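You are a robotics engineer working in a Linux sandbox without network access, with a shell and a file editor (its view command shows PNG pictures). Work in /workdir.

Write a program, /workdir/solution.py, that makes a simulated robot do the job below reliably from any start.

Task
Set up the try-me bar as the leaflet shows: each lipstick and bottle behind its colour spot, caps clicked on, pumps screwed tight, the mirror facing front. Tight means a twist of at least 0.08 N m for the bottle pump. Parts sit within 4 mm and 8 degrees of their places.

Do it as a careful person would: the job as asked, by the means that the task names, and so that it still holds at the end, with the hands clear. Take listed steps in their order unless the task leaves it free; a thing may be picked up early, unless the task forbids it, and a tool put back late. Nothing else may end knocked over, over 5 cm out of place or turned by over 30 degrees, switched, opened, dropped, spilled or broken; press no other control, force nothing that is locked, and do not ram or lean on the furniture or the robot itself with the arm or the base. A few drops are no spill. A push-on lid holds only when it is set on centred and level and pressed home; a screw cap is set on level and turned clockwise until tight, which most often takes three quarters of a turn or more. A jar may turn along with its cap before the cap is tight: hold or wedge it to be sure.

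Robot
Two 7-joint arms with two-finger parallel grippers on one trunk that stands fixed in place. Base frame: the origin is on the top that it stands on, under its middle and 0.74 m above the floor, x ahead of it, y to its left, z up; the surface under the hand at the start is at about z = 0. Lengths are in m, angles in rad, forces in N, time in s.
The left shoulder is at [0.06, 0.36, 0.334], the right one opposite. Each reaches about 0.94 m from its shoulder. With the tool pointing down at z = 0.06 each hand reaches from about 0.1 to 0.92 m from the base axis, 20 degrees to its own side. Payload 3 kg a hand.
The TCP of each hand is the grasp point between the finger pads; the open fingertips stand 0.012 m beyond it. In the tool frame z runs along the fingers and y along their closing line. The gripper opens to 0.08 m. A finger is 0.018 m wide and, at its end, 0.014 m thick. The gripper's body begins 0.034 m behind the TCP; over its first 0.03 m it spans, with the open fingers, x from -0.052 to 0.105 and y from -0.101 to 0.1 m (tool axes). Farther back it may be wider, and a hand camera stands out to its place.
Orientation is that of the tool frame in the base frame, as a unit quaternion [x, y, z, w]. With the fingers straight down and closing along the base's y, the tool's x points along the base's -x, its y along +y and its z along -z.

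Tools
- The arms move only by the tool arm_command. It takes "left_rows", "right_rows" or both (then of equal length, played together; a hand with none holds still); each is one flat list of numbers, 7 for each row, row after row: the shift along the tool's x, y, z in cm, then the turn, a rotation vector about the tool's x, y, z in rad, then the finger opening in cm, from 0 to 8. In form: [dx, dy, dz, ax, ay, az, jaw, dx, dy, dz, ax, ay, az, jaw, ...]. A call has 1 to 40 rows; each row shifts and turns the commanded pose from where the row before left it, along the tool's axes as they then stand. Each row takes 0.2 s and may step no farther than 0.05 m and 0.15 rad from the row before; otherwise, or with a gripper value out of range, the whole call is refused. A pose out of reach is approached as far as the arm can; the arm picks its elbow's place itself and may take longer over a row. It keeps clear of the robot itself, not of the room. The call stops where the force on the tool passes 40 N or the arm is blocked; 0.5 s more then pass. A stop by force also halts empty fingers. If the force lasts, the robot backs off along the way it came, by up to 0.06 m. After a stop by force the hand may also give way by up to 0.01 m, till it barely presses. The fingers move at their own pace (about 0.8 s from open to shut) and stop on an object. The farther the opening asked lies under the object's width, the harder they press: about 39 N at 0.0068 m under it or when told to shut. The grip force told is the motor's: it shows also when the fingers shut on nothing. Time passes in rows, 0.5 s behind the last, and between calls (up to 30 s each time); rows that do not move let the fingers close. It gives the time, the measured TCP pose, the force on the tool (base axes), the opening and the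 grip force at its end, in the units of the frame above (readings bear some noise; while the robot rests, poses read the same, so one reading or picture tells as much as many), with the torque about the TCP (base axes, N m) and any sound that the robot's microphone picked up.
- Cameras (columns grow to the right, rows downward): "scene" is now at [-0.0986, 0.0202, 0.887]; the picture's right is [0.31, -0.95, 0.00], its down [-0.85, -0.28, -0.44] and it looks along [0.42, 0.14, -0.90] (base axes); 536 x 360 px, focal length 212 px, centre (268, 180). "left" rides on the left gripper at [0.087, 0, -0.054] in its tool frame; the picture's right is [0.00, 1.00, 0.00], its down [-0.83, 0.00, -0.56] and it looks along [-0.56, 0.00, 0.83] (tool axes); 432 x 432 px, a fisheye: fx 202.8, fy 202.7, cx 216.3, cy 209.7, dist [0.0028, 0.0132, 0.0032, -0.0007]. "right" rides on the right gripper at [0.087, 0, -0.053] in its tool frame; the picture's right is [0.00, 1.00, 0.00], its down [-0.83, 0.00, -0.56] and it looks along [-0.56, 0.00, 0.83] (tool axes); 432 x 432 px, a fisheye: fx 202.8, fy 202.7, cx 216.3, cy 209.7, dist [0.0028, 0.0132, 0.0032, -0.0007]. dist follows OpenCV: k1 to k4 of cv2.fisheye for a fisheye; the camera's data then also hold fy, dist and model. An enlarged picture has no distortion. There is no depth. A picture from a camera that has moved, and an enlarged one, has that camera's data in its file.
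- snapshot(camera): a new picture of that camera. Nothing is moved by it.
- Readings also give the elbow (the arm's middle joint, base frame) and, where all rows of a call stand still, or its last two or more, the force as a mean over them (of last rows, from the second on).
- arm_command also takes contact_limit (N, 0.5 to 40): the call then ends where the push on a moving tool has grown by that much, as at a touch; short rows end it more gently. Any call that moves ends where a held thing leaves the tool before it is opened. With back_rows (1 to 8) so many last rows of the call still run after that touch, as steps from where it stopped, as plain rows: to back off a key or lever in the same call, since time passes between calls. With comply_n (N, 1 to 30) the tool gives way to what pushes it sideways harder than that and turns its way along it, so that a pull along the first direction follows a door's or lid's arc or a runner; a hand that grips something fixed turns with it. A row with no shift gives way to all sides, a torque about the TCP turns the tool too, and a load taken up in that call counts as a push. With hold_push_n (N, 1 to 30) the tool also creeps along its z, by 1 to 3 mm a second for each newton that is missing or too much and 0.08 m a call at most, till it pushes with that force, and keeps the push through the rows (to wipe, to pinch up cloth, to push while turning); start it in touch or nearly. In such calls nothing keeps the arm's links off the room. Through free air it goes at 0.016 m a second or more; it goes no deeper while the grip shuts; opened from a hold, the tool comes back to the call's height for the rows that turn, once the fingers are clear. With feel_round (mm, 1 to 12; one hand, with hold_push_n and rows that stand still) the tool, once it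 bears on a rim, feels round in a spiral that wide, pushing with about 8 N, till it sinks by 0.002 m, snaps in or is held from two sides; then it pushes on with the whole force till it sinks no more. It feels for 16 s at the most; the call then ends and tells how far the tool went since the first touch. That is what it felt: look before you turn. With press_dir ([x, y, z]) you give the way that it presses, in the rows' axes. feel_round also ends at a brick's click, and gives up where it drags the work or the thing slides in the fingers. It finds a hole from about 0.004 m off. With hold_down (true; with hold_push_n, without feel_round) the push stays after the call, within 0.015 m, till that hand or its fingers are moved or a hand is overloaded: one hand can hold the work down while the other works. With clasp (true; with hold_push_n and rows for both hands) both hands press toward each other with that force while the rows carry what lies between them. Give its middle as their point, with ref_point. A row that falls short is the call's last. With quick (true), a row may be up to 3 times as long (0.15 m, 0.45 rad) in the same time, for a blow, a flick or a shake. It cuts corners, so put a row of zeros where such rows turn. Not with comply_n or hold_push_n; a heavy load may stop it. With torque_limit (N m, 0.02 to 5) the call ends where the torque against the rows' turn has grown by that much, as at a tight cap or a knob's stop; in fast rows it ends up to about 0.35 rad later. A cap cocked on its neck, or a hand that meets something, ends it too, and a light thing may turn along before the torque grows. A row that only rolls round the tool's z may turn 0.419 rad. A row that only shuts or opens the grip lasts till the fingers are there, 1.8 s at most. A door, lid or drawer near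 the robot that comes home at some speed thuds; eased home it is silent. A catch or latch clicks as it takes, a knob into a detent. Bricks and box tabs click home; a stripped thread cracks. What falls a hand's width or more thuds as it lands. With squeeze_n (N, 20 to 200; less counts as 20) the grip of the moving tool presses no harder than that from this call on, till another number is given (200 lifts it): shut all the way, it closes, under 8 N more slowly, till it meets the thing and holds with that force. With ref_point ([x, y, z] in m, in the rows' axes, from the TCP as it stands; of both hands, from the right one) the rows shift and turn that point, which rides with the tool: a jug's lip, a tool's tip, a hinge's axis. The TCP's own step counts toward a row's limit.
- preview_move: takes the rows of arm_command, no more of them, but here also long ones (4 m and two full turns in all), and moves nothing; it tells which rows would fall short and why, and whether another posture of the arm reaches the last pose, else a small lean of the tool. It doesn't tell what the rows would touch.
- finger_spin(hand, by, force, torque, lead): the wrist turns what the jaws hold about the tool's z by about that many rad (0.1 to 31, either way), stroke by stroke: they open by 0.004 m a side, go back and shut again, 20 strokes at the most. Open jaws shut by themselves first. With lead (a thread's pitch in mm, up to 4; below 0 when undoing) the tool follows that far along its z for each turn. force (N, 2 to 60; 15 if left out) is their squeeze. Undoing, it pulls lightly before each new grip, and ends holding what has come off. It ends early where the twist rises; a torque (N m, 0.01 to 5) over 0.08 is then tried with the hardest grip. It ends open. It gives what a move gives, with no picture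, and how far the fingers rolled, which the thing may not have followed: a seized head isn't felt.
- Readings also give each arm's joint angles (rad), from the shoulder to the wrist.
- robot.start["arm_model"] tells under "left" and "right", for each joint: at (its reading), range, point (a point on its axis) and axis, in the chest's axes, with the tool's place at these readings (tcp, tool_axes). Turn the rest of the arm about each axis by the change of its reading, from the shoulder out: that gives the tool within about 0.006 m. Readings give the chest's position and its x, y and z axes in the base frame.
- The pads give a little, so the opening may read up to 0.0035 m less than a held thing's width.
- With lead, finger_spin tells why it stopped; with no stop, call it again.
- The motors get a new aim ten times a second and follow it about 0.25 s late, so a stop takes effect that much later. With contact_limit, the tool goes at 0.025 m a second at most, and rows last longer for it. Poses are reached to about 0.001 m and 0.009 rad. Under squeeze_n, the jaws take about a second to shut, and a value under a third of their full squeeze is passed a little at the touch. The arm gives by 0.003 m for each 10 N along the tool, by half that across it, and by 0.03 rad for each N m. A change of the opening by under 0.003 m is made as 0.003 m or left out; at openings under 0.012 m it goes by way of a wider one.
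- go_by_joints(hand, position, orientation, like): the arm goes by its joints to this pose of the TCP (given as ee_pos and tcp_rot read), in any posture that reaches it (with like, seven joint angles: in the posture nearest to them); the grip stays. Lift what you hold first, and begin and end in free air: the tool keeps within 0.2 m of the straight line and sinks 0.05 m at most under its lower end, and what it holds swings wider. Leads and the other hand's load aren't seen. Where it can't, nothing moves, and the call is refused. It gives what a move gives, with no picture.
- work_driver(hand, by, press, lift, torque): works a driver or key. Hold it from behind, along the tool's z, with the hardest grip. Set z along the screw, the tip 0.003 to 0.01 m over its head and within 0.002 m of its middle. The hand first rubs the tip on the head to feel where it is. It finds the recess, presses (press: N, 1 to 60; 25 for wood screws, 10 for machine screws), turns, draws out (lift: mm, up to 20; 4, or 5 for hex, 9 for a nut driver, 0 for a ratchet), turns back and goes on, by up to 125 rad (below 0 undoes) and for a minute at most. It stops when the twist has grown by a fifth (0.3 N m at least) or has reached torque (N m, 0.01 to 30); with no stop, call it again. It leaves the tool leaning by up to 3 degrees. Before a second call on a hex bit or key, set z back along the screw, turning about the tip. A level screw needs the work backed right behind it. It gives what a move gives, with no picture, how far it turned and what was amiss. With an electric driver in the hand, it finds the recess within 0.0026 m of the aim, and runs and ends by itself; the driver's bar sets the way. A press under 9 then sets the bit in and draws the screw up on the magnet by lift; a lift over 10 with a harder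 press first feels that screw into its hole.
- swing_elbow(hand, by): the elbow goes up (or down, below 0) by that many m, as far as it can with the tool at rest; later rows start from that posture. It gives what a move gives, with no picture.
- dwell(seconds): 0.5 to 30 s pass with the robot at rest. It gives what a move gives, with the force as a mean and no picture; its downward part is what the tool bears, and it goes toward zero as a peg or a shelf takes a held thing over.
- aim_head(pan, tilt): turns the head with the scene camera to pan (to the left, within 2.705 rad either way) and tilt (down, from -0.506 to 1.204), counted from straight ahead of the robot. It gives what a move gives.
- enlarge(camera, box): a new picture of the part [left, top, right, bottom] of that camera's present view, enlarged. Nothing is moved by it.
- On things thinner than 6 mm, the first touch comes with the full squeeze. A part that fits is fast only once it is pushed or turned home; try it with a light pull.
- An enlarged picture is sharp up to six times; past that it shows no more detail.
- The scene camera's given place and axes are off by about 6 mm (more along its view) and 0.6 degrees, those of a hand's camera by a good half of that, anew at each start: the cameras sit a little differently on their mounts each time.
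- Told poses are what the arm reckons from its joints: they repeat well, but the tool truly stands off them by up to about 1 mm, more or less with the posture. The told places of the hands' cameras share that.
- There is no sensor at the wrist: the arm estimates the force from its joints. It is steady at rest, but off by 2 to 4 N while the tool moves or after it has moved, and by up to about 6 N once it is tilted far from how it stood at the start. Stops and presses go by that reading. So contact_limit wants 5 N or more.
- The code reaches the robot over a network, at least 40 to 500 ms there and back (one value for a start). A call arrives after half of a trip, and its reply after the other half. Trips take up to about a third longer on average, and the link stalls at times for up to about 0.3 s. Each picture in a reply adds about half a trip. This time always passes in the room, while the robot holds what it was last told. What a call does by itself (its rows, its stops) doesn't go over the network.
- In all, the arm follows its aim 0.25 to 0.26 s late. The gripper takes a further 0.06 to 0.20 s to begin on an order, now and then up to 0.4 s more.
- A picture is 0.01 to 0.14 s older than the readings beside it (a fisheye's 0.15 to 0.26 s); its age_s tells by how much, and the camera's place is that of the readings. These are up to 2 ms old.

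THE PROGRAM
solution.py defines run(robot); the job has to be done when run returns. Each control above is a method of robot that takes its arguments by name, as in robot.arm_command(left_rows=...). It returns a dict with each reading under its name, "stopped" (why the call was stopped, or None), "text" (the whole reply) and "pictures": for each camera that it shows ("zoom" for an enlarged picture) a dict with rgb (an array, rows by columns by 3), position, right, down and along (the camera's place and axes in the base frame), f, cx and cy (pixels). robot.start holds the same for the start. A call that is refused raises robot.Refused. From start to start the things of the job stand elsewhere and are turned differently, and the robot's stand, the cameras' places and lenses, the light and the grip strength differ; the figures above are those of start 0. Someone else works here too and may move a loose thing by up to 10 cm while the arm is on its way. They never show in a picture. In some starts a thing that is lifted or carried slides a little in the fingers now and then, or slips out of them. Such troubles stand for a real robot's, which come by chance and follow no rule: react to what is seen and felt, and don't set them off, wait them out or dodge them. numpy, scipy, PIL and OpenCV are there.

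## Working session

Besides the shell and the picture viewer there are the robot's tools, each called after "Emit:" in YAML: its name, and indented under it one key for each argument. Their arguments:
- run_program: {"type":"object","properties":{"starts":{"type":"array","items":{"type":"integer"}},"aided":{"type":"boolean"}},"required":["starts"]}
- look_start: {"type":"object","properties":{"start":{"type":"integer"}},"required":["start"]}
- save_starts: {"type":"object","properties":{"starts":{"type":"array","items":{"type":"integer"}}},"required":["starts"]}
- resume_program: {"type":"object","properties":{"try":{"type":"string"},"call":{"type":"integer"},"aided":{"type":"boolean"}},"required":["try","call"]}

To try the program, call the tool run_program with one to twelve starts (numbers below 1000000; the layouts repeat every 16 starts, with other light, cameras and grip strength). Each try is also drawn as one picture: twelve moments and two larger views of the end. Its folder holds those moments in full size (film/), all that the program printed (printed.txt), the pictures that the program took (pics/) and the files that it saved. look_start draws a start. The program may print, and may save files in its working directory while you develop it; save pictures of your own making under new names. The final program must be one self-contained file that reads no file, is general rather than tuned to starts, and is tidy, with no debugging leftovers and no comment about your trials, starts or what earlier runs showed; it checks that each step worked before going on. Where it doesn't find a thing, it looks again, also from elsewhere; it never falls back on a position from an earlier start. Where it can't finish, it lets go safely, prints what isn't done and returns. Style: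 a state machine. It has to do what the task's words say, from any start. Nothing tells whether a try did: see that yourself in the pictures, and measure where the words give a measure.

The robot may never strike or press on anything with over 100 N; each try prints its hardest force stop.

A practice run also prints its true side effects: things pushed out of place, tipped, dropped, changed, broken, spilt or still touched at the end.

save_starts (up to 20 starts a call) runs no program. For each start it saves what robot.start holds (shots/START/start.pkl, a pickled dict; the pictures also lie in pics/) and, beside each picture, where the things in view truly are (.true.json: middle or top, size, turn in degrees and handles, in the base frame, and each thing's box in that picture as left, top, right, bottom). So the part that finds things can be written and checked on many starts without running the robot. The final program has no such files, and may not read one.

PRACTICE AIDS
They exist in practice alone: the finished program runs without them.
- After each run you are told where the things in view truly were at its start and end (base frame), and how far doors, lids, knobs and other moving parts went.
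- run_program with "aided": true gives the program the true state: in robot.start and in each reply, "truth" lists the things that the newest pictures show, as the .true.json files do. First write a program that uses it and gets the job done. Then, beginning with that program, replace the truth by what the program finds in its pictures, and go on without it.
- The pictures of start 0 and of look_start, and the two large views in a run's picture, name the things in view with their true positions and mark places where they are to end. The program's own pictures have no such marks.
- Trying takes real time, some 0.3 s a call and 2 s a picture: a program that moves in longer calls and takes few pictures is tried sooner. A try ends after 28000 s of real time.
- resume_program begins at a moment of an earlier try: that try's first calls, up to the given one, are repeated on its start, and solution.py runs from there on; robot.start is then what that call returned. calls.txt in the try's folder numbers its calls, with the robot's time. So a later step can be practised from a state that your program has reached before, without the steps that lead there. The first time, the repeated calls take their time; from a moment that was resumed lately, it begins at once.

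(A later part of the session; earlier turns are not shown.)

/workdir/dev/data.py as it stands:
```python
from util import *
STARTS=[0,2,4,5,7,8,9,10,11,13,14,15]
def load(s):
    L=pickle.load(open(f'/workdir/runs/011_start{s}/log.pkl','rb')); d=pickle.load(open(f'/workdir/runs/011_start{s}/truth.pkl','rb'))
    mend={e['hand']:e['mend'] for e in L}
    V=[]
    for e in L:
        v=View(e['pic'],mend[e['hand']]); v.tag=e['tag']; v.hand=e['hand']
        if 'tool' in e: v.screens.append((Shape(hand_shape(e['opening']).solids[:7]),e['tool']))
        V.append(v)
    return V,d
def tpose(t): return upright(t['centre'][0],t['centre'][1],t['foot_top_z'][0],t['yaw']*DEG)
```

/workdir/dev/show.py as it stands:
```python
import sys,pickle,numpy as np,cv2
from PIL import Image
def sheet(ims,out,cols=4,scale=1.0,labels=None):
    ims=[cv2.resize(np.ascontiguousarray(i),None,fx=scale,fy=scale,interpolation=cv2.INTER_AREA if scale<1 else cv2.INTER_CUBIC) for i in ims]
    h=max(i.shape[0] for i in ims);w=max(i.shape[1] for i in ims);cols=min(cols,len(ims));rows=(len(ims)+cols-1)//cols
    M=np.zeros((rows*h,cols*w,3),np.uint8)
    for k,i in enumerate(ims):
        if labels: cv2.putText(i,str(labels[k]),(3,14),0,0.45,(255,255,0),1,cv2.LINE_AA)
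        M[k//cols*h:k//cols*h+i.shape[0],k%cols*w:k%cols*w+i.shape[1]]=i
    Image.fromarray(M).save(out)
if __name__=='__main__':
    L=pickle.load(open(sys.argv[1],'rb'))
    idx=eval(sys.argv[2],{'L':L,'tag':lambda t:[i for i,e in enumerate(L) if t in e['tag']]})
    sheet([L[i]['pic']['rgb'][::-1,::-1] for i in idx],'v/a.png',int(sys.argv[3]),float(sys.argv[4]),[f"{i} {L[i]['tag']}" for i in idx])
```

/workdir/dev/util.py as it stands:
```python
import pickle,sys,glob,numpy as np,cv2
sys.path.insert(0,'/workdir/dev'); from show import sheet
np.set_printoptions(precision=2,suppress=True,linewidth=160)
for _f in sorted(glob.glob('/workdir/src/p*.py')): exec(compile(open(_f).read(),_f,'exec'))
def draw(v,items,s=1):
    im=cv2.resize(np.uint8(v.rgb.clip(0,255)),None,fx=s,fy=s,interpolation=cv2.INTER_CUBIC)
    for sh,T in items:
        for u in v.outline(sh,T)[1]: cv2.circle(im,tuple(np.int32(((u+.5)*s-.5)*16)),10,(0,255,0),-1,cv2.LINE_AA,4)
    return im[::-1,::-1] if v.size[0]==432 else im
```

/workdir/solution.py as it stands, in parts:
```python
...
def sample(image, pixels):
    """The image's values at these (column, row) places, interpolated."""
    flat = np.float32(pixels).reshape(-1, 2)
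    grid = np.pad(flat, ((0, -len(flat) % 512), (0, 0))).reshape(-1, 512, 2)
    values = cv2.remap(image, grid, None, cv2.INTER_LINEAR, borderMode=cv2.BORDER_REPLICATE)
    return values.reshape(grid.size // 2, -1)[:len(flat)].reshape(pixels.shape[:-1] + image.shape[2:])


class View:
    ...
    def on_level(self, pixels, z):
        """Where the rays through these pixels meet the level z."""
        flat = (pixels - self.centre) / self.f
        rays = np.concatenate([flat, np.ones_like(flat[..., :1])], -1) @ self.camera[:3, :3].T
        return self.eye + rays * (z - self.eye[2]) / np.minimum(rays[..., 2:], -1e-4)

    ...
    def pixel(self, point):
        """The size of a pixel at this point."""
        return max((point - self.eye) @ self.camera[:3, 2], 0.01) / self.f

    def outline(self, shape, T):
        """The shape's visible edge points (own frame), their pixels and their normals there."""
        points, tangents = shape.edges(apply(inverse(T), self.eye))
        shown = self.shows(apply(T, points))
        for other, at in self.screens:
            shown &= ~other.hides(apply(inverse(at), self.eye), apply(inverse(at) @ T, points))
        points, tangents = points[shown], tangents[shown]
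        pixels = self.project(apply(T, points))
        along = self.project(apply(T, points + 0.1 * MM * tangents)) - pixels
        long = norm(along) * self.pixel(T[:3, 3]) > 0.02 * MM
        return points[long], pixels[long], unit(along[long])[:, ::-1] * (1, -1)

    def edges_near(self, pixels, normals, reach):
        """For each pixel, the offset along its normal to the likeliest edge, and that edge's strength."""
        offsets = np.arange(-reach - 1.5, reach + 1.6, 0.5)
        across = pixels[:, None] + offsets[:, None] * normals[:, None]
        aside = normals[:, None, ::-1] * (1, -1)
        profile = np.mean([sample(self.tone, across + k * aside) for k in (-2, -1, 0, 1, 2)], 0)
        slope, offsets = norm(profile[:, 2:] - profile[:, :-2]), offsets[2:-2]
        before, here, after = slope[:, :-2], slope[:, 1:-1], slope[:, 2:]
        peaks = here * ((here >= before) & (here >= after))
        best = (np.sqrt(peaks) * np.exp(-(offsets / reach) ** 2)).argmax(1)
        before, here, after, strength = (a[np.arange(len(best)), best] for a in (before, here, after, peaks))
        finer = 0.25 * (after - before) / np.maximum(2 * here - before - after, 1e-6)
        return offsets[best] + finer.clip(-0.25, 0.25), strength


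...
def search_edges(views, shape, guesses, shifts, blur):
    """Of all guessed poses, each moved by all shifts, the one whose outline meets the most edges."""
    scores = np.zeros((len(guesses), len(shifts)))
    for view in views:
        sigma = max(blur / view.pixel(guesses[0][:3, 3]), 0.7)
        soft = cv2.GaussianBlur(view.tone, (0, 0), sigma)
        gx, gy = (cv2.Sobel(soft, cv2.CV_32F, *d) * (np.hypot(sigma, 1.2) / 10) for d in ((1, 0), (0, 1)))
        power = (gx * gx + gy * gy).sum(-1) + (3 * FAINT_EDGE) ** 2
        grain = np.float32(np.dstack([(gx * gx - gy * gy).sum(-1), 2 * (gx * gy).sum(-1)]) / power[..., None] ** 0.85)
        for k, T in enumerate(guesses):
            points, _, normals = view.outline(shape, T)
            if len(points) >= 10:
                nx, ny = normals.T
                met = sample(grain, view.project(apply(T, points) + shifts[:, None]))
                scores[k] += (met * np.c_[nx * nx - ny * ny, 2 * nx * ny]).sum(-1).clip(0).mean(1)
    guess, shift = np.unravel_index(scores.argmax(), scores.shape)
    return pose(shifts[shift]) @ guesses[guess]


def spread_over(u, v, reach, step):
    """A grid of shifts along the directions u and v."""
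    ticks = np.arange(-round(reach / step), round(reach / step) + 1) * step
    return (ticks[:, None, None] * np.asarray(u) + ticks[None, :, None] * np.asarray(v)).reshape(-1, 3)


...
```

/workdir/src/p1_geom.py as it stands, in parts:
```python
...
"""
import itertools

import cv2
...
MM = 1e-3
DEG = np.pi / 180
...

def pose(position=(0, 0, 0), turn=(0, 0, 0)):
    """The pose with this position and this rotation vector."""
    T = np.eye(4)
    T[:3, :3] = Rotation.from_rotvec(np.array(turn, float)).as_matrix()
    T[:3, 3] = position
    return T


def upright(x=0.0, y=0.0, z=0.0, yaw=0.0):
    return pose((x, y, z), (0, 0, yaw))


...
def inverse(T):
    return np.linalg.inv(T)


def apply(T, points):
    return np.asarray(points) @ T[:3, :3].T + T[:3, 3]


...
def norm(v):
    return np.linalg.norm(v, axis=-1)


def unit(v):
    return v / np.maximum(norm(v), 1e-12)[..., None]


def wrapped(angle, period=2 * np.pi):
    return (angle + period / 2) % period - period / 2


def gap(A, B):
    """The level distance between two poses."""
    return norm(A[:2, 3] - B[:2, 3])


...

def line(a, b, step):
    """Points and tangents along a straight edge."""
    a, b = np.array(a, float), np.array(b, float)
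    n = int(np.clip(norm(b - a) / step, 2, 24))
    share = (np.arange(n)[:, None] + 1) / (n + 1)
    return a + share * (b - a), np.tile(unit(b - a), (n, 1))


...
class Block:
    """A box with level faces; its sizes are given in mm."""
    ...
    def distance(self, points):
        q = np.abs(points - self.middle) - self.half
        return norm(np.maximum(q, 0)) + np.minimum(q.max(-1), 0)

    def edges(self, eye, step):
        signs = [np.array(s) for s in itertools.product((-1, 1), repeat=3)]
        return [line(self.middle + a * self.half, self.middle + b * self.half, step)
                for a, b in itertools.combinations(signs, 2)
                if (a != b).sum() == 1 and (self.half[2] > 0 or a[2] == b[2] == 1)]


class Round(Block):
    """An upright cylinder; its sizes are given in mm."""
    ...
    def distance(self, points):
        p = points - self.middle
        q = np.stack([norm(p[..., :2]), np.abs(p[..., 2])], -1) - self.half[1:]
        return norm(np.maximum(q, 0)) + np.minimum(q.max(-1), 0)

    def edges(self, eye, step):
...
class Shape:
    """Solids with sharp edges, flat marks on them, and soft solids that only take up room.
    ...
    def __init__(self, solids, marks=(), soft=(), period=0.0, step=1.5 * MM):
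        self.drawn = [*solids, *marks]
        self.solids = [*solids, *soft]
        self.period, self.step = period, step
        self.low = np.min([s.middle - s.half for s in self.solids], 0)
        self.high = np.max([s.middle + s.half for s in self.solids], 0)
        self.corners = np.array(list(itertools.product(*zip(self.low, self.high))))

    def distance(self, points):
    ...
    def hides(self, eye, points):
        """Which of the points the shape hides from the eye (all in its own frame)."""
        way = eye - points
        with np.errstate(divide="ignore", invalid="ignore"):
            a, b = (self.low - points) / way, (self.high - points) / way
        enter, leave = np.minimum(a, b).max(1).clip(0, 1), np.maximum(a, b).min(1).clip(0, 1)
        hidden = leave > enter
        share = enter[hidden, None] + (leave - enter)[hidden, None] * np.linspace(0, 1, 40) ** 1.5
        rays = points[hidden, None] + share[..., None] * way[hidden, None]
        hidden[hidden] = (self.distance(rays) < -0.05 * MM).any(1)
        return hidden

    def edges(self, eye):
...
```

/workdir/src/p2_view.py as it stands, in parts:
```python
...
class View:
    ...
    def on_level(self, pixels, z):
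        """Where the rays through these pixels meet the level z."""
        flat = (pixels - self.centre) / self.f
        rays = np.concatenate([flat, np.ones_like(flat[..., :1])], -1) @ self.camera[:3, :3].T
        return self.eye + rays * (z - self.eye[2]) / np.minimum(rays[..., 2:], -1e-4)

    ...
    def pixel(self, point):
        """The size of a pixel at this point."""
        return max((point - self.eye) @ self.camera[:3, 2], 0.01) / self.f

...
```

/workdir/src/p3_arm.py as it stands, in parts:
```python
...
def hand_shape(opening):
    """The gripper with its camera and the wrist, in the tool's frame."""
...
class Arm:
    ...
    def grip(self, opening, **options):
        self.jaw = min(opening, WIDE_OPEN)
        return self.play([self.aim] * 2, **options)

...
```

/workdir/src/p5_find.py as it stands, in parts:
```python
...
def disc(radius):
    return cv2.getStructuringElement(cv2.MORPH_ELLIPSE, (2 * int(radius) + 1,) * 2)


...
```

```bash
cd /workdir && python3 dev/show.py runs/009_start6/log.pkl "range(len(L))" 7 0.65 && cat runs/009_start6/printed.txt | cut -c1-260 | tail -50
```

```text
  released dz 0.0
  aim err [-0.7 -0.4  0.1]
pot
    t=254.3 r {'contact_limit': 8} p=[ 556.  -182.7   49.1] F=[0.3, 0.1, 2.5] T=[0.04, 0.03, 0.01] o=52.0/0.0  
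    t=255.7 r {'squeeze_n': 200} p=[ 556.  -182.7   49.1] F=[0.4, 0.0, 2.5] T=[0.04, 0.02, 0.01] o=35.2/42.7  
    t=264.7 r {'contact_limit': 8} p=[444.6 -27.5  60.9] F=[0.9, -0.1, 1.4] T=[-0.02, -0.02, 0.03] o=35.2/42.5 stopped in row 16 (right hand): the force on the tool changed by as much as was asked; the commanded pose now lies on the row's line, as far along as
  foot z 11.899999999999999 lateral [0.36 0.95]
  released dz 0.1999999999999988
  aim err [-0.6 -0.9  0.2]
mirror
    t=283.1 l {'contact_limit': 8} p=[396.5 485.1 109.7] F=[-0.2, 1.4, 0.8] T=[-0.14, -0.06, 0.0] o=22.5/0.2  
    t=284.6 l {'squeeze_n': 200} p=[396.5 485.  109.7] F=[-0.3, 1.4, 0.9] T=[-0.19, -0.02, -0.02] o=5.7/42.9  
    t=294.8 l {'contact_limit': 8} p=[440.8  47.8 115.9] F=[-0.3, 0.3, 0.8] T=[-0.16, -0.04, -0.02] o=5.7/43.6 stopped in row 17 (left hand): the force on the tool changed by as much as was asked; the commanded pose now lies on the row's line, as far along as 
  foot z 10.900000000000006 lateral [ 0.61 -0.58]
  released dz 0.0
  aim err [-0.6  0.6 -0.3]
ruby
    t=306.6 l {'contact_limit': 8} p=[482.3 340.8  38.5] F=[-0.2, 1.3, 0.6] T=[-0.28, -0.06, -0.04] o=35.7/0.0  
    t=308.1 l {'squeeze_n': 200} p=[482.2 340.8  38.5] F=[-0.4, 1.3, 0.8] T=[-0.29, -0.07, -0.04] o=19.1/43.0  
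    t=319.3 l {'contact_limit': 8} p=[333.6 164.   54.5] F=[-0.5, 0.9, 0.0] T=[-0.07, -0.17, 0.02] o=19.1/43.2 stopped in row 13 (left hand): the force on the tool changed by as much as was asked; the commanded pose now lies on the row's line, as far along as 
  foot z 15.0 lateral [-0.3   0.17]
  released dz 0.0
  aim err [-0.1  0.4 -0.4]
cap
    t=331.8 l {'contact_limit': 8} p=[238.5  28.1  32.9] F=[1.5, 0.4, 0.1] T=[-0.03, 0.13, 0.0] o=36.1/0.1  
    t=333.2 l {'squeeze_n': 200} p=[238.4  28.1  32.9] F=[1.6, 0.4, 0.1] T=[-0.04, 0.14, -0.02] o=0.0/33.8  
    t=344.3 l {'contact_limit': 8} p=[333.7 163.4  98.8] F=[1.1, 1.1, 0.2] T=[-0.19, 0.04, -0.1] o=0.0/33.3 stopped in row 16 (left hand): the force on the tool changed by as much as was asked; the commanded pose now lies on the row's line, as far along as the
  foot z 66.8 lateral [-0.2  -0.43]
    t=346.1 l {'hold_push_n': 8} p=[333.6 163.4  98.7] F=[-0.2, 0.8, 5.1] T=[-0.12, -0.05, -0.1] o=0.0/33.4  
    t=347.7 l {'hold_push_n': 14} p=[334.5 162.8  98.9] F=[-1.8, 2.7, 12.5] T=[-0.16, 0.01, -0.1] o=0.0/33.7  
    t=349.3 l {'hold_push_n': 20} p=[335.5 162.6  98.9] F=[-2.7, 3.6, 20.3] T=[-0.22, 0.02, -0.11] o=0.0/33.7  
    t=350.9 l {'hold_push_n': 28} p=[335.2 161.5  98.8] F=[-3.5, 3.5, 26.7] T=[-0.13, 0.05, -0.11] o=0.0/32.8  
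  released dz -0.10000000000000286
Traceback (most recent call last):
  File "solution.py", line 521, in run
    try: _run(robot)
         ~~~~^^^^^^^
  File "solution.py", line 488, in run
    L.look(cube(L.tool,.035)); rel(L,20)
                               ~~~^^^^^^
  File "solution.py", line 468, in rel
    z=a.tool[2,3]; a.grip((w+12)*MM); print('  released dz',(a.tool[2,3]-z)/MM); a.move(raised(a.aim,.06)); print('  aim err',(a.tool-a.aim)[:3,3]/MM); a.look(cube(raised(a.aim,-.06),.035))
                                                                                 ~~~~~~^^^^^^^^^^^^^^^^^^^
  File "solution.py", line 420, in move
    raise Setback(f"the {self.side} arm did not get there ({stopped or 'out of reach'})")
<run_path>.Setback: the left arm did not get there (out of reach)
```

View /workdir/v/a.png

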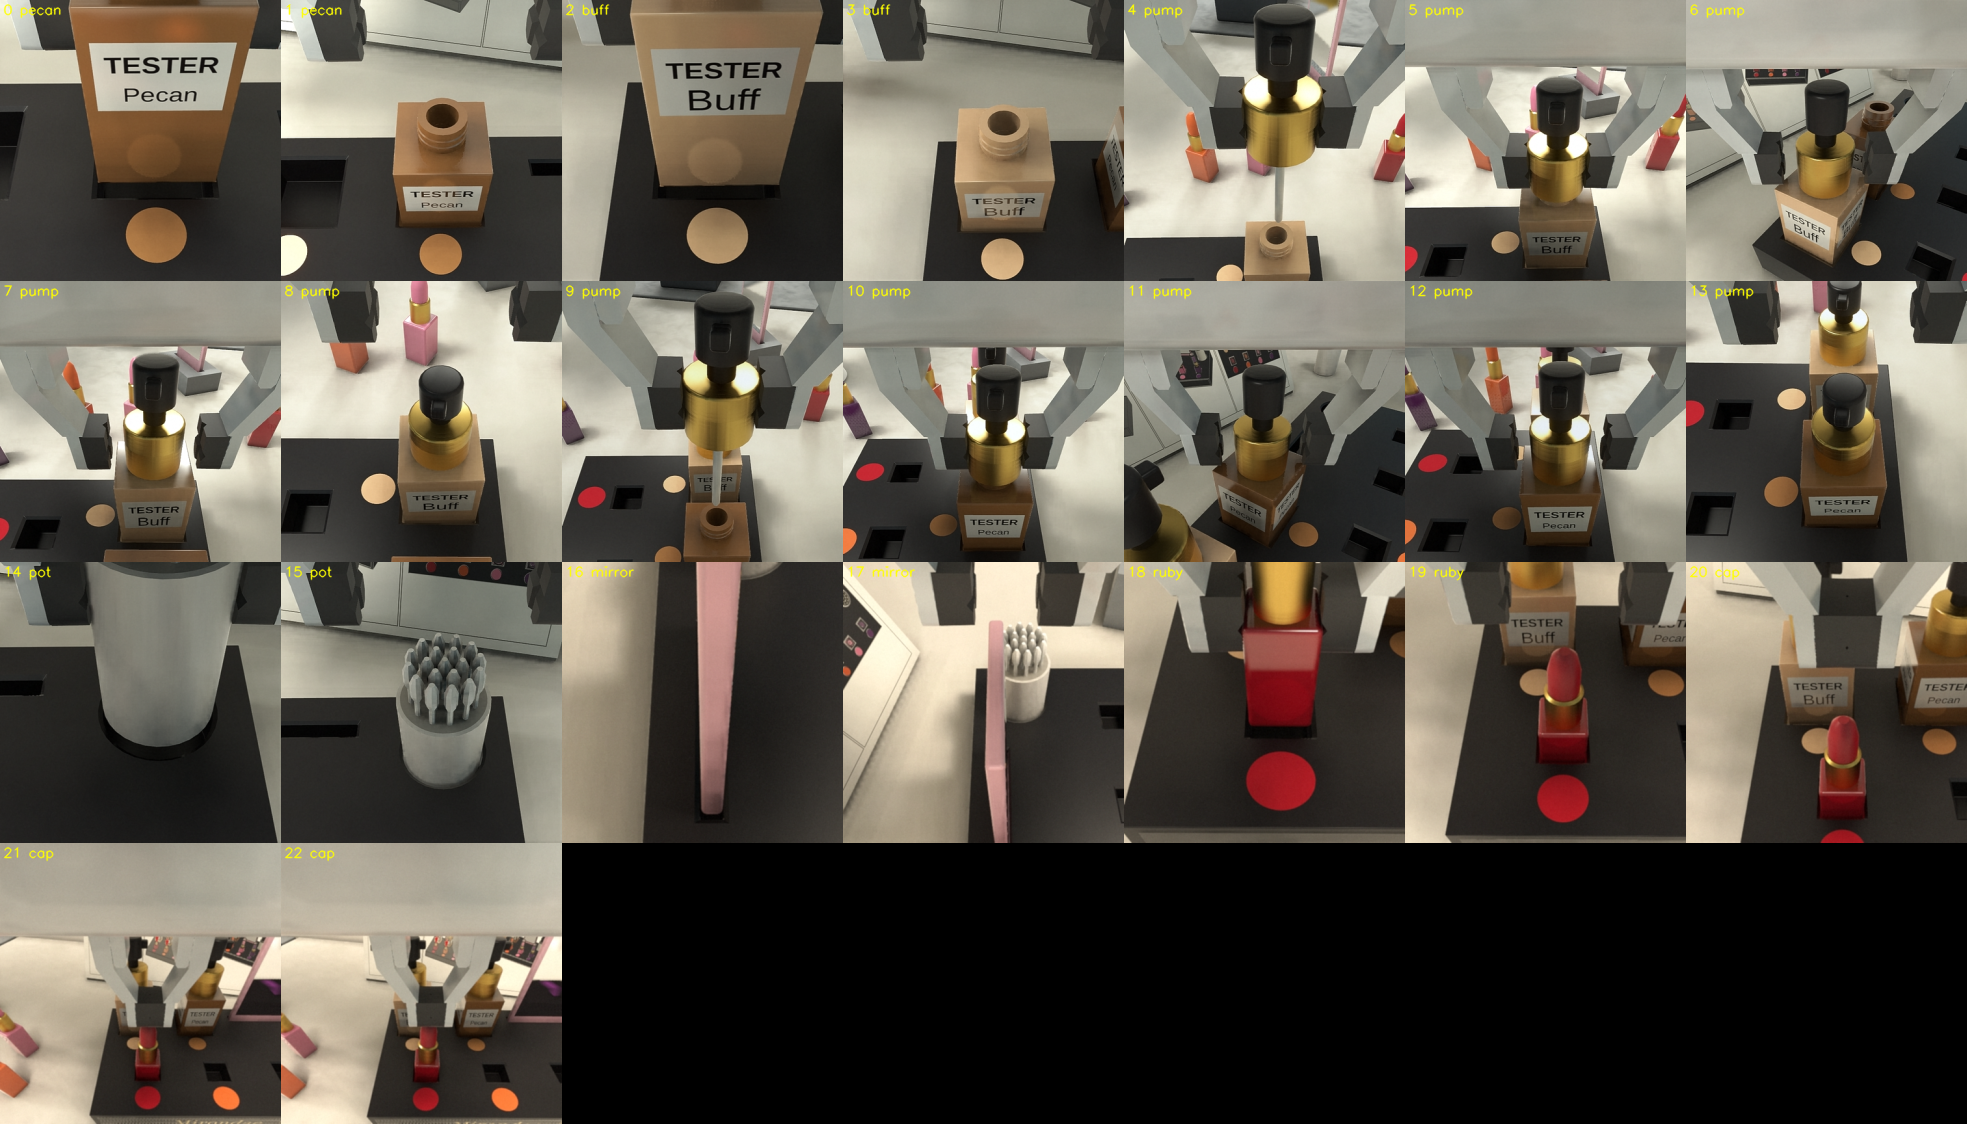

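```bash
cd /workdir && cat > dev/c3.py <<'E'
import sys; sys.path.insert(0,'dev')
from data import *
ims=[]
for s in eval(sys.argv[1]):
    V,d=load(s)
    for i in (23,25,28,16,17,19):
        v=V[i]
        g=v.tone
        e=norm(cv2.GaussianBlur(g,(0,0),1.0)-cv2.GaussianBlur(g,(0,0),2.5))
        print(s,i,np.percentile(e,[10,30,50])*100, v.pixel(v.on_level(v.size/2.,0))*1000)
        m=np.uint8(e>.02)
        m=cv2.morphologyEx(m,cv2.MORPH_CLOSE,disc(10))
        im=np.uint8(v.rgb.clip(0,255)); im[m>0,1]=200; im[e>.02,0]=255
        ims.append(im)
sheet(ims,'v/a.png',6,.6)
E
python3 dev/c3.py "[0,7,10,14]"
```

```text
0 23 [0.17 0.3  0.48] 0.821679669836748
0 25 [0.21 0.38 0.59] 0.8411522660389744
0 28 [0.2  0.35 0.53] 0.8362081251768986
0 16 [0.14 0.28 0.47] 1.0646146756704422
0 17 [0.14 0.26 0.41] 1.1399287761124786
0 19 [0.19 0.4  0.85] 1.844196012178496
7 23 [0.19 0.35 0.55] 0.8207361470668518
7 25 [0.26 0.49 0.81] 0.8452380420100445
7 28 [0.24 0.44 0.71] 0.8393289988810544
7 16 [0.14 0.26 0.44] 1.057426666266209
7 17 [0.16 0.3  0.52] 1.1165670393896032
7 19 [0.17 0.35 0.73] 1.9078296241357766
10 23 [0.22 0.39 0.62] 0.818263212665556
10 25 [0.31 0.58 0.93] 0.8430514531874694
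10 28 [0.28 0.51 0.8 ] 0.8377473783329157
10 16 [0.09 0.18 0.32] 1.0503762377575712
10 17 [0.12 0.24 0.46] 1.1172135574485775
10 19 [0.12 0.27 0.64] 1.9368419474668865
14 23 [0.1  0.19 0.3 ] 0.8202722752772603
14 25 [0.14 0.29 0.52] 0.8480478887719883
14 28 [0.12 0.22 0.34] 0.8415199243474715
14 16 [0.09 0.19 0.33] 1.0481308780382155
14 17 [0.11 0.21 0.38] 1.1138635188563046
14 19 [0.12 0.27 0.61] 1.9201047015529584
```

View /workdir/v/a.png

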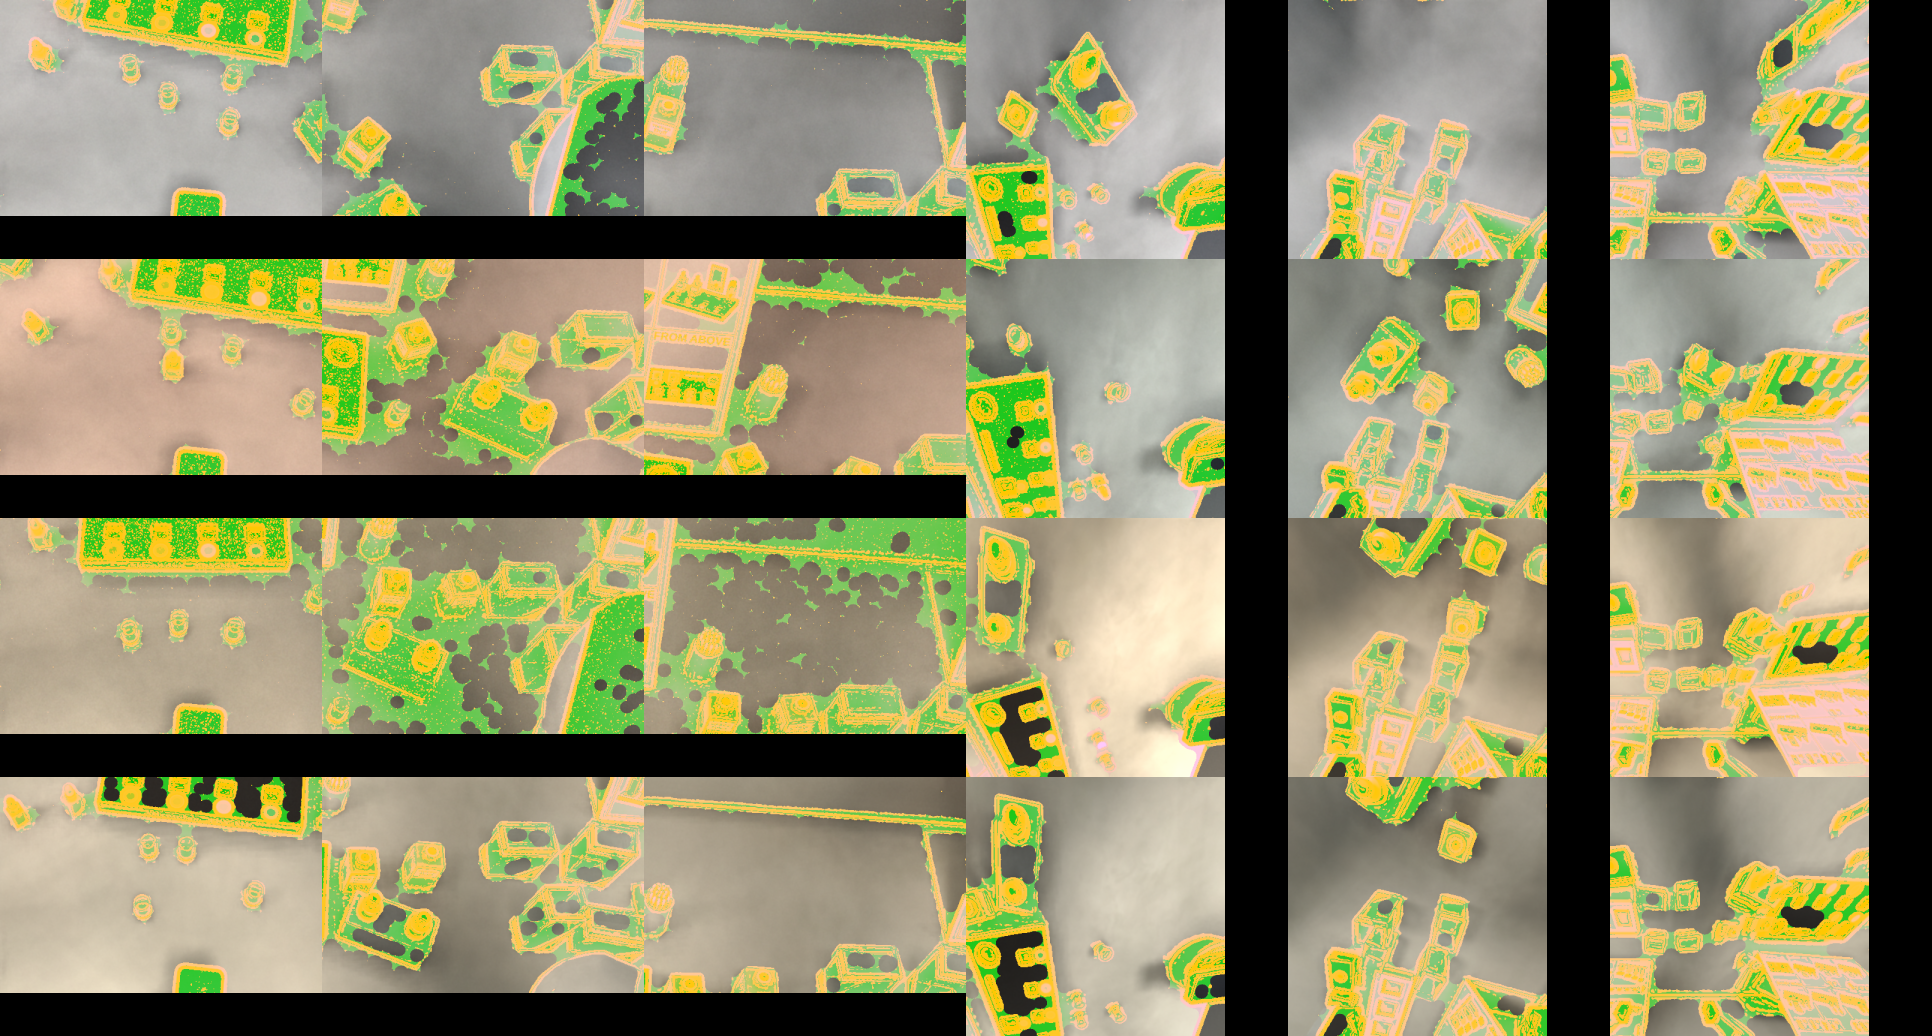

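```bash
cd /workdir && cat > src/p2_view.py <<'E'


# ---------------------------------------------------------------- pictures

FAINT_EDGE = 0.012
ON_TABLE = (1, 1, 0, 0, 0, 1)


def sample(image, pixels):
    """The image's values at these (column, row) places, interpolated."""
    flat = np.float32(pixels).reshape(-1, 2)
    grid = np.pad(flat, ((0, 512 - len(flat) % 512), (0, 0))).reshape(-1, 512, 2)
    values = cv2.remap(image, grid, None, cv2.INTER_LINEAR, borderMode=cv2.BORDER_REPLICATE)
    return values.reshape(grid.size // 2, -1)[:len(flat)].reshape(pixels.shape[:-1] + image.shape[2:])


def blurred(image, sigma):
    return cv2.GaussianBlur(np.float32(image), (0, 0), sigma)


def disc(radius):
    return cv2.getStructuringElement(cv2.MORPH_ELLIPSE, (2 * int(radius) + 1,) * 2)


class View:
    """An enlarged picture. mend corrects its camera's told pose; white is the table's colour in it.

    screens lists the shapes, with their poses, that may hide something from it.
    """

    def __init__(self, picture, mend, white):
        self.told = np.eye(4)
        axes = np.array([picture["right"], picture["down"], picture["along"]]).T
        self.told[:3, :3] = Rotation.from_matrix(axes).as_matrix()
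        self.told[:3, 3] = picture["position"]
        self.camera, self.white = self.told @ mend, white
        self.f = picture["f"]
        self.centre = np.array([picture["cx"], picture["cy"]]) - 0.5
        self.rgb = blurred(picture["rgb"], 0.8)
        self.tone = np.log(self.rgb + 25)
        self.size = np.array(self.rgb.shape[1::-1])
        self.screens, self.grains = [], {}

    @property
    def eye(self):
        return self.camera[:3, 3]

    def behind(self, screens):
        """The same view with more screens."""
        view = copy.copy(self)
        view.screens = [*self.screens, *screens]
        return view

    def project(self, points):
        q = (points - self.eye) @ self.camera[:3, :3]
        return q[..., :2] / np.maximum(q[..., 2:], 1e-4) * self.f + self.centre

    def on_level(self, pixels, z):
        """Where the rays through these pixels meet the level z."""
        flat = (pixels - self.centre) / self.f
        rays = np.concatenate([flat, np.ones_like(flat[..., :1])], -1) @ self.camera[:3, :3].T
        return self.eye + rays * (z - self.eye[2]) / np.minimum(rays[..., 2:], -1e-4)

    def frames(self, points):
        pixels = self.project(points)
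        return ((pixels > 3) & (pixels < self.size - 4)).all(-1)

    def shows(self, points):
        shown = self.frames(points)
        for shape, T in self.screens:
            back = inverse(T)
            shown[shown] = ~shape.hides(apply(back, self.eye), apply(back, points[shown]))
        return shown

    def pixel(self, point):
        """The size of a pixel at this point."""
        return max((point - self.eye) @ self.camera[:3, 2], 0.01) / self.f

    def colours(self, points):
        """The hue in degrees and the depth of the colour seen at these points."""
        red, green, blue = np.moveaxis(np.log(sample(self.rgb, self.project(points)) / self.white + 0.1), -1, 0)
        a, b = red - green, (red + green - 2 * blue) / np.sqrt(3)
        return np.degrees(np.arctan2(b, a)), np.hypot(a, b)

    def grain(self, sigma):
        """For each pixel, twice the angle of the edge's normal, as a vector that is long at clear edges."""
        sigma = max(round(2 * sigma) / 2, 0.7)
        if sigma not in self.grains:
            soft = blurred(self.tone, sigma) * np.float32(np.hypot(sigma, 1.2) / 10)
            gx, gy = cv2.Sobel(soft, cv2.CV_32F, 1, 0), cv2.Sobel(soft, cv2.CV_32F, 0, 1)
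            xx, xy, yy = (np.einsum("ijk,ijk->ij", *pair) for pair in ((gx, gx), (gx, gy), (gy, gy)))
            self.grains[sigma] = np.dstack([xx - yy, 2 * xy]) / (xx + yy + (3 * FAINT_EDGE) ** 2)[..., None] ** 0.85
        return self.grains[sigma]

    def outline(self, shape, T):
        """The shape's visible edge points (own frame), their pixels and their normals there."""
        points, tangents = shape.edges(apply(inverse(T), self.eye))
        shown = self.shows(apply(T, points))
        points, tangents = points[shown], tangents[shown]
        pixels = self.project(apply(T, points))
        along = self.project(apply(T, points + 0.1 * MM * tangents)) - pixels
        long = norm(along) * self.pixel(T[:3, 3]) > 0.02 * MM
        return points[long], pixels[long], unit(along[long])[:, ::-1] * (1, -1)

    def edges_near(self, pixels, normals, reach):
        """For each pixel, the offset along its normal to the likeliest edge, and that edge's strength."""
        offsets = np.arange(-reach - 1.5, reach + 1.6, 0.5)
        across = pixels[:, None] + offsets[:, None] * normals[:, None]
        aside = normals[:, None, ::-1] * (1, -1)
        profile = np.mean([sample(self.tone, across + k * aside) for k in (-2, -1, 0, 1, 2)], 0)
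        slope, offsets = norm(profile[:, 2:] - profile[:, :-2]), offsets[2:-2]
        before, here, after = slope[:, :-2], slope[:, 1:-1], slope[:, 2:]
        peaks = here * ((here >= before) & (here >= after))
        best = (np.sqrt(peaks) * np.exp(-(offsets / reach) ** 2)).argmax(1)
        before, here, after, strength = (a[np.arange(len(best)), best] for a in (before, here, after, peaks))
        finer = 0.25 * (after - before) / np.maximum(2 * here - before - after, 1e-6)
        return offsets[best] + finer.clip(-0.25, 0.25), strength


def fit_edges(views, shape, T, free=ON_TABLE, reaches=(2, 1.2, 0.8, 0.6), axes=None):
    """Moves the shape till its edges lie on the pictures' edges, and returns its pose.

    free marks the shifts and turns that may change, in the frame axes (upright in the shape's
    middle if left out); reaches are the search widths in mm.
    """
    nudges = np.diag([0.1 * MM] * 3 + [0.003] * 3)[np.flatnonzero(free)]

    def moved(by):
        frame = pose(apply(T, shape.middle)) if axes is None else axes
        return frame @ pose(by[:3], by[3:]) @ inverse(frame) @ T

    for reach in reaches:
        rows, nudged = [], [moved(nudge) for nudge in nudges]
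        for view in views:
            points, pixels, normals = view.outline(shape, T)
            if len(points) >= 10:
                width = max(reach * MM / view.pixel(apply(T, points.mean(0))), 2.0)
                offsets, strength = view.edges_near(pixels, normals, width)
                slopes = [((view.project(apply(N, points)) - pixels) * normals).sum(1) for N in nudged]
                rows.append(np.column_stack([strength, offsets / width, *(s / width for s in slopes)]))
        if not rows:
            break
        rows = np.concatenate(rows)
        strength, offsets, slopes = rows[:, 0], rows[:, 1], rows[:, 2:]
        trust = strength ** 2 / (strength ** 2 + (2 * FAINT_EDGE) ** 2)
        step = np.zeros(len(nudges))
        for spread in (0.7, 0.5, 0.3, 0.3):
            weights = trust / (1 + ((offsets - slopes @ step) / spread) ** 2) ** 2
            step = np.linalg.solve(slopes.T * weights @ slopes + 1e-3 * np.eye(len(nudges)),
                                   slopes.T * weights @ offsets)
        T = moved(step @ nudges)
    return T


def outline_share(views, shape, T):
    """The share of the shape's outline that lies on edges which run the same way."""
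    met = [np.zeros(10)]
    for view in views:
        points, pixels, normals = view.outline(shape, T)
        if len(points) >= 10:
            near = max(0.5 * MM / view.pixel(apply(T, points.mean(0))), 1.0)
            offsets, strength = view.edges_near(pixels, normals, 2 * near)
            nx, ny = normals.T
            grain = unit(sample(view.grain(0), pixels + offsets[:, None] * normals))
            alike = (grain * np.c_[nx * nx - ny * ny, 2 * nx * ny]).sum(1) > 0.7
            met.append(alike & (strength > FAINT_EDGE) & (np.abs(offsets) < near))
    return np.concatenate(met).mean()


def search_edges(views, shape, guesses, shifts, blur):
    """Of all guessed poses, each moved by all shifts, the one whose outline meets the most edges."""
    scores = np.zeros((len(guesses), len(shifts)))
    for view in views:
        grain = view.grain(blur / view.pixel(guesses[0][:3, 3]))
        for k, T in enumerate(guesses):
            points, _, normals = view.outline(shape, T)
            if len(points) >= 10:
                nx, ny = normals.T
                met = sample(grain, view.project(apply(T, points) + shifts[:, None]))
                scores[k] += (met[..., 0] * (nx * nx - ny * ny) + met[..., 1] * (2 * nx * ny)).clip(0).mean(1)
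    guess, shift = np.unravel_index(scores.argmax(), scores.shape)
    return pose(shifts[shift]) @ guesses[guess]


def spread_over(reach, step, u=(1, 0, 0), v=(0, 1, 0)):
    """A grid of shifts along the directions u and v."""
    ticks = np.arange(-round(reach / step), round(reach / step) + 1) * step
    return (ticks[:, None, None] * np.asarray(u) + ticks[None, :, None] * np.asarray(v)).reshape(-1, 3)


def fit_resting(views, shape, T, reach, turns=(0,)):
    """The pose of a thing that rests within reach of the pose T, turned by about one of the turns."""
    step, middle = np.clip(reach / 8, 0.8 * MM, 4 * MM), pose(apply(T, shape.middle))
    guesses = [middle @ upright(yaw=turn) @ inverse(middle) @ T for turn in turns]
    T = search_edges(views, shape, guesses, spread_over(reach, step), step / 2)
    return fit_edges(views, shape, T, reaches=(max(2, step / MM), 1.6, 1.0, 0.6))
E
python3 - <<'E'
import re
p='/workdir/src/p1_geom.py'; s=open(p).read()
s=s.replace("import itertools\n","import copy\nimport itertools\nfrom dataclasses import dataclass\n")
s=s.replace("""        self.corners = np.array(list(itertools.product(*zip(self.low, self.high))))
""","""        self.middle = (self.low + self.high) / 2
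        self.corners = corners_of(self.low, self.high)
""")
s=s.replace('''def line(a, b, step):''','''def corners_of(low, high):
    return np.array(list(itertools.product(*zip(low, high))))


def line(a, b, step):''')
s=s.replace("""        hidden = leave > enter
        share = enter[hidden, None] + (leave - enter)[hidden, None] * np.linspace(0, 1, 40) ** 1.5
        rays = points[hidden, None] + share[..., None] * way[hidden, None]
        hidden[hidden] = (self.distance(rays) < -0.05 * MM).any(1)
""","""        hidden = leave > enter
        if hidden.any():
            share = enter[hidden, None] + (leave - enter)[hidden, None] * np.linspace(0, 1, 24) ** 1.5
            rays = points[hidden, None] + share[..., None] * way[hidden, None]
            hidden[hidden] = (self.distance(rays) < -0.05 * MM).any(1)
""")
s=s.replace("return np.linalg.norm(v, axis=-1)",'return np.sqrt(np.einsum("...i,...i", v, v))')
open(p,'w').write(s)
E
cat > src/p4_things.py <<'E'


# ---------------------------------------------------------------- the things of the job

@dataclass(eq=False)
class Paint:
    """A colour: its hue and the hue's spread in degrees, and the range of its depth."""
    hue: float
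    spread: float
    palest: float
    deepest: float

    def matches(self, view, points):
        hue, depth = view.colours(points)
        beyond = depth - depth.clip(self.palest, self.deepest)
        return np.exp(-(wrapped(hue - self.hue, 360) / self.spread) ** 4 - (beyond / 0.04) ** 2)


@dataclass(eq=False)
class Kind:
    """A sort of thing. painted gives the heights (mm) between which its paint shows; stance is its
    pose over its place on the table; the fingers hold it by its width at the height grip."""
    name: str
    shape: Shape
    paint: Paint = None
    painted: tuple = ()
    stance: np.ndarray = None
    width: float = 0.0
    grip: float = 0.0


BAR_TOP = 32
LIPSTICK_COLUMNS, BOTTLE_COLUMNS = (-99, -33, 33, 99), (-112, -46)
SPOTS = ([Round(22, BAR_TOP, BAR_TOP, x, -56) for x in LIPSTICK_COLUMNS]
         + [Round(20, BAR_TOP, BAR_TOP, x, 8) for x in BOTTLE_COLUMNS])
SPOT_PLACES = np.array([spot.middle for spot in SPOTS])
LIPSTICK_SHAPE = Shape([Block(19.1, 19.1, 0, 36.7), Round(15, 36.7, 51.5)], soft=[Round(12.5, 51.5, 71)], period=np.pi / 2)
BOTTLE_SHAPE = Shape([Block(36, 36, 0, 62), Round(18, 62, 73)], [Round(12, 73, 73)], period=np.pi / 2, step=2 * MM)

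BAR = Kind("bar", Shape([], [*SPOTS, Block(290, 144, BAR_TOP, BAR_TOP)], [Block(290, 144, 0, BAR_TOP)], step=3 * MM))
LEAFLET = Kind("leaflet", Shape([], [Block(420, 297, 0, 0, y=148.5)], [Block(420, 297, -40, 0, y=148.5)], step=8 * MM),
               stance=pose((0, 0, 4 * MM), (60 * DEG, 0, 0)))
HOLDER = Kind("pump holder", Shape([Block(110, 50, 0, 56)], step=4 * MM))
REST = Kind("mirror rest", Shape([Block(96, 50, 0, 22)], step=4 * MM))
BOTTLES = [Kind(f"{name} bottle", BOTTLE_SHAPE, paint, (48, 62), upright(), 36 * MM, 55 * MM)
           for name, paint in (("buff", Paint(62, 8, 0.3, 0.48)), ("pecan", Paint(62, 7, 0.56, 0.8)))]
LIPSTICKS = [Kind(f"{name} lipstick", LIPSTICK_SHAPE, paint, (8, 66), upright(), 20 * MM, 39.5 * MM)
             for name, paint in (("ruby", Paint(26, 12, 0.55, 1.7)), ("coral", Paint(51, 9, 0.62, 1.4)),
                                 ("petal", Paint(5, 15, 0.3, 0.52)), ("plum", Paint(-32, 22, 0.17, 0.8)))]
PUMP = Kind("pump", Shape([Round(25.2, 0, 19.5), Round(15.6, 27, 39.5)], soft=[Round(9, 19.5, 27), Round(4, -48, 0)]),
            Paint(77, 9, 0.5, 1.4), (3, 17), upright(z=56 * MM), 25 * MM, 14.5 * MM)
MIRROR = Kind("mirror", Shape([Block(69, 6, 0, 125)], period=np.pi, step=4 * MM),
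              Paint(7, 16, 0.13, 0.33), (120, 124), pose((0, 0, 4 * MM), (-3 * DEG, 0, 0)), 6 * MM, 105 * MM)
POT = Kind("swab pot", Shape([Round(36, 0, 57.5)], soft=[Round(30, 57.5, 78)]), None, (10, 70), upright(), 36 * MM, 49 * MM)
CAP = Kind("cap", Shape([Round(20.6, 0, 41.5)]), None, (4, 38), upright(), 20.5 * MM, 32 * MM)
E
cat > dev/data.py <<'E'
from util import *
STARTS=[0,2,4,5,7,8,9,10,11,13,14,15]
def white_of(views):
    t=np.concatenate([v.rgb[::4,::4].reshape(-1,3) for v in views]); b=t.sum(1)
    return np.median(t[b>np.median(b)],0)
def load(s):
    L=pickle.load(open(f'/workdir/runs/011_start{s}/log.pkl','rb')); d=pickle.load(open(f'/workdir/runs/011_start{s}/truth.pkl','rb'))
    mend={e['hand']:e['mend'] for e in L}
    V=[]
    for e in L:
        v=View(e['pic'],mend[e['hand']],None); v.tag=e['tag']; v.hand=e['hand']
        if 'tool' in e: v.screens.append((Shape(hand_shape(e['opening']).solids[:7]),e['tool']))
        V.append(v)
    for h in mend:
        w=white_of([v for v in V if v.hand==h and v.tag in('cal','over')])
        for v in V:
            if v.hand==h: v.white=w
    return V,d
def tpose(t): return upright(t['centre'][0],t['centre'][1],t['foot_top_z'][0],t['yaw']*DEG)
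E
cat > dev/c4.py <<'E'
import sys,time; sys.path.insert(0,'dev')
from data import *
CELL=4*MM
TABLE=np.dstack(np.meshgrid(np.arange(.06,.68,CELL),np.arange(-.52,.62,CELL),0)).reshape(-1,155,3)
def painted_places(views,kind,heights,most):
    found,count=np.zeros(TABLE.shape[:2]),np.full(TABLE.shape[:2],0.5*len(heights))
    for view in views:
        for z in heights:
            P=TABLE+(0,0,z); k=view.frames(P); found[k]+=kind.paint.matches(view,P[k]); count+=k
    r=blurred(found/count,1.2)
    return [(TABLE[row,col],r[row,col]) for col,row in peaks(r,6,.08,most)]
def best_views(views,shape,T,n=4):
    P=apply(T,shape.middle+0.7*(shape.corners-shape.middle))
    vs=[v for v in views if v.shows(P).mean()>.7]
    return sorted(vs,key=lambda v:v.pixel(P.mean(0)))[:n]
def job(s):
    V,d=load(s); out=[]
    views=[v for v in V if v.tag in eval(sys.argv[2])]
    for kind in BOTTLES+LIPSTICKS+[PUMP,MIRROR]:
        t0=time.time()
        tr=[t for t in d['truth'] if kind.name.split()[0] in t['name'] and t['name'].endswith(kind.name.split()[-1])]
        o=f'{s} {kind.name[:6]:6s}'
        for p,r in painted_places(views,kind,np.linspace(*kind.painted,4)*MM+kind.stance[2,3],3 if kind is PUMP else 2):
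            T=pose(p)@kind.stance; vs=best_views(views,kind.shape,T)
            if not vs: continue
            T=fit_resting(vs,kind.shape,T,.04 if kind is MIRROR else .012,np.arange(0,kind.shape.period+.01,8*DEG))
            e=min(gap(T,tpose(t)) for t in tr)*1000
            o+=f' | {"OK " if e<4+3*(kind is MIRROR) else "   "} r{r:.2f} e{e:5.1f} s{outline_share(vs,kind.shape,T):.2f} n{len(vs)}'
        out.append(o+f' {time.time()-t0:.1f}s')
    return '\n'.join(out)
from multiprocessing import Pool
cv2.setNumThreads(1)
with Pool(4) as p: print('\n'.join(p.map(job,eval(sys.argv[1]))))
E
nproc; export OMP_NUM_THREADS=1; python3 dev/c4.py "[0,5,8,9,14]" "['tile','hand']"
```

```text
2Traceback (most recent call last):
  File "/workdir/dev/c4.py", line 4, in <module>
    TABLE=np.dstack(np.meshgrid(np.arange(.06,.68,CELL),np.arange(-.52,.62,CELL),0)).reshape(-1,155,3)
ValueError: cannot reshape array of size 133380 into shape (155,3)
```

```bash
cd /workdir && sed -i 's/,0)).reshape(-1,155,3)/,0))/; s/Pool(4)/Pool(2)/' dev/c4.py && sed -i '1i import os; os.environ["OMP_NUM_THREADS"]=os.environ["OPENBLAS_NUM_THREADS"]="1"' dev/util.py && python3 dev/c4.py "[0,5,8,9,14]" "['tile','hand']"
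```

```text
0 buff b | OK  r0.87 e  0.6 s0.54 n4 |     r0.49 e227.3 s0.74 n4 0.7s
0 pecan  | OK  r0.63 e  0.2 s0.74 n4 |     r0.23 e274.5 s0.13 n4 0.6s
0 ruby l |     r0.41 e189.0 s0.22 n4 | OK  r0.38 e  2.0 s0.50 n4 0.7s
0 coral  | OK  r0.49 e  1.6 s0.57 n4 |     r0.38 e143.7 s0.28 n4 0.6s
0 petal  | OK  r0.53 e  2.1 s0.60 n4 |     r0.41 e262.6 s0.25 n4 0.6s
0 plum l |     r0.45 e295.7 s0.22 n4 | OK  r0.38 e  2.2 s0.64 n4 0.6s
0 pump   | OK  r0.45 e  0.4 s0.56 n4 | OK  r0.24 e  1.4 s0.58 n2 |     r0.12 e475.4 s0.27 n4 0.4s
0 mirror |     r0.54 e  8.2 s0.29 n4 |     r0.37 e248.4 s0.11 n4 0.8s
5 buff b | OK  r0.91 e  0.7 s0.81 n4 |     r0.42 e 74.1 s0.77 n4 0.7s
5 pecan  | OK  r0.71 e  0.8 s0.73 n4 |     r0.31 e290.8 s0.10 n4 0.7s
5 ruby l | OK  r0.46 e  2.4 s0.53 n4 |     r0.41 e115.9 s0.11 n4 0.7s
5 coral  | OK  r0.42 e  3.1 s0.60 n4 |     r0.41 e185.4 s0.17 n4 0.6s
5 petal  | OK  r0.51 e  2.4 s0.60 n4 |     r0.45 e221.2 s0.15 n4 0.7s
5 plum l |     r0.48 e417.1 s0.15 n4 | OK  r0.48 e  2.7 s0.55 n4 0.6s
5 pump   | OK  r0.39 e  0.4 s0.55 n3 | OK  r0.25 e  1.7 s0.60 n2 |     r0.10 e530.9 s0.22 n4 0.4s
5 mirror |     r0.57 e  8.2 s0.46 n4 |     r0.29 e200.8 s0.23 n3 0.7s
8 buff b | OK  r0.83 e  0.9 s0.71 n4 |     r0.50 e 55.5 s0.30 n4 0.8s
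8 pecan  | OK  r0.69 e  0.9 s0.56 n4 |     r0.19 e260.1 s0.09 n4 0.7s
8 ruby l | OK  r0.41 e  1.6 s0.55 n4 |     r0.40 e244.3 s0.12 n4 0.7s
8 coral  | OK  r0.51 e  0.7 s0.59 n4 |     r0.34 e170.2 s0.17 n4 0.6s
8 petal  | OK  r0.52 e  1.1 s0.55 n4 |     r0.35 e259.8 s0.18 n4 0.6s
8 plum l |     r0.46 e312.1 s0.17 n4 | OK  r0.40 e  1.3 s0.68 n4 0.6s
8 pump   | OK  r0.64 e  1.9 s0.56 n4 | OK  r0.63 e  1.2 s0.56 n4 |     r0.10 e534.7 s0.13 n4 0.4s
8 mirror |     r0.48 e  9.7 s0.29 n4 |     r0.34 e256.7 s0.14 n4 0.8s
9 buff b | OK  r0.89 e  2.0 s0.74 n4 |     r0.50 e121.3 s0.74 n4 0.8s
9 pecan  | OK  r0.60 e  0.7 s0.76 n4 |     r0.22 e283.5 s0.12 n4 0.7s
9 ruby l | OK  r0.50 e  0.5 s0.62 n4 |     r0.45 e162.8 s0.24 n4 0.7s
9 coral  |     r0.42 e177.8 s0.16 n4 | OK  r0.33 e  1.1 s0.62 n2 0.6s
9 petal  | OK  r0.53 e  0.9 s0.66 n4 |     r0.45 e266.4 s0.17 n4 0.6s
9 plum l | OK  r0.53 e  0.7 s0.68 n4 |     r0.47 e324.8 s0.19 n4 0.6s
9 pump   | OK  r0.55 e  2.1 s0.66 n4 | OK  r0.54 e  1.8 s0.70 n4 |     r0.09 e463.0 s0.27 n4 0.4s
9 mirror |     r0.58 e  9.2 s0.39 n4 |     r0.58 e192.4 s0.13 n4 0.8s
14 buff b | OK  r0.90 e  0.9 s0.75 n4 |     r0.38 e 90.8 s0.61 n4 0.7s
14 pecan  | OK  r0.67 e  0.7 s0.57 n3 |     r0.18 e247.6 s0.12 n4 0.7s
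14 ruby l |     r0.40 e239.3 s0.17 n4 | OK  r0.34 e  1.1 s0.54 n4 0.7s
14 coral  | OK  r0.45 e  1.3 s0.58 n4 |     r0.39 e225.4 s0.30 n4 0.6s
14 petal  | OK  r0.49 e  1.7 s0.61 n4 |     r0.40 e215.0 s0.29 n4 0.6s
14 plum l | OK  r0.50 e  0.8 s0.67 n4 |     r0.44 e349.2 s0.31 n4 0.7s
14 pump   | OK  r0.63 e  0.3 s0.68 n4 | OK  r0.59 e  0.4 s0.63 n4 |     r0.12 e426.9 s0.25 n4 0.4s
14 mirror |     r0.55 e  9.8 s0.41 n4 |     r0.47 e324.1 s0.11 n4 0.9s
```

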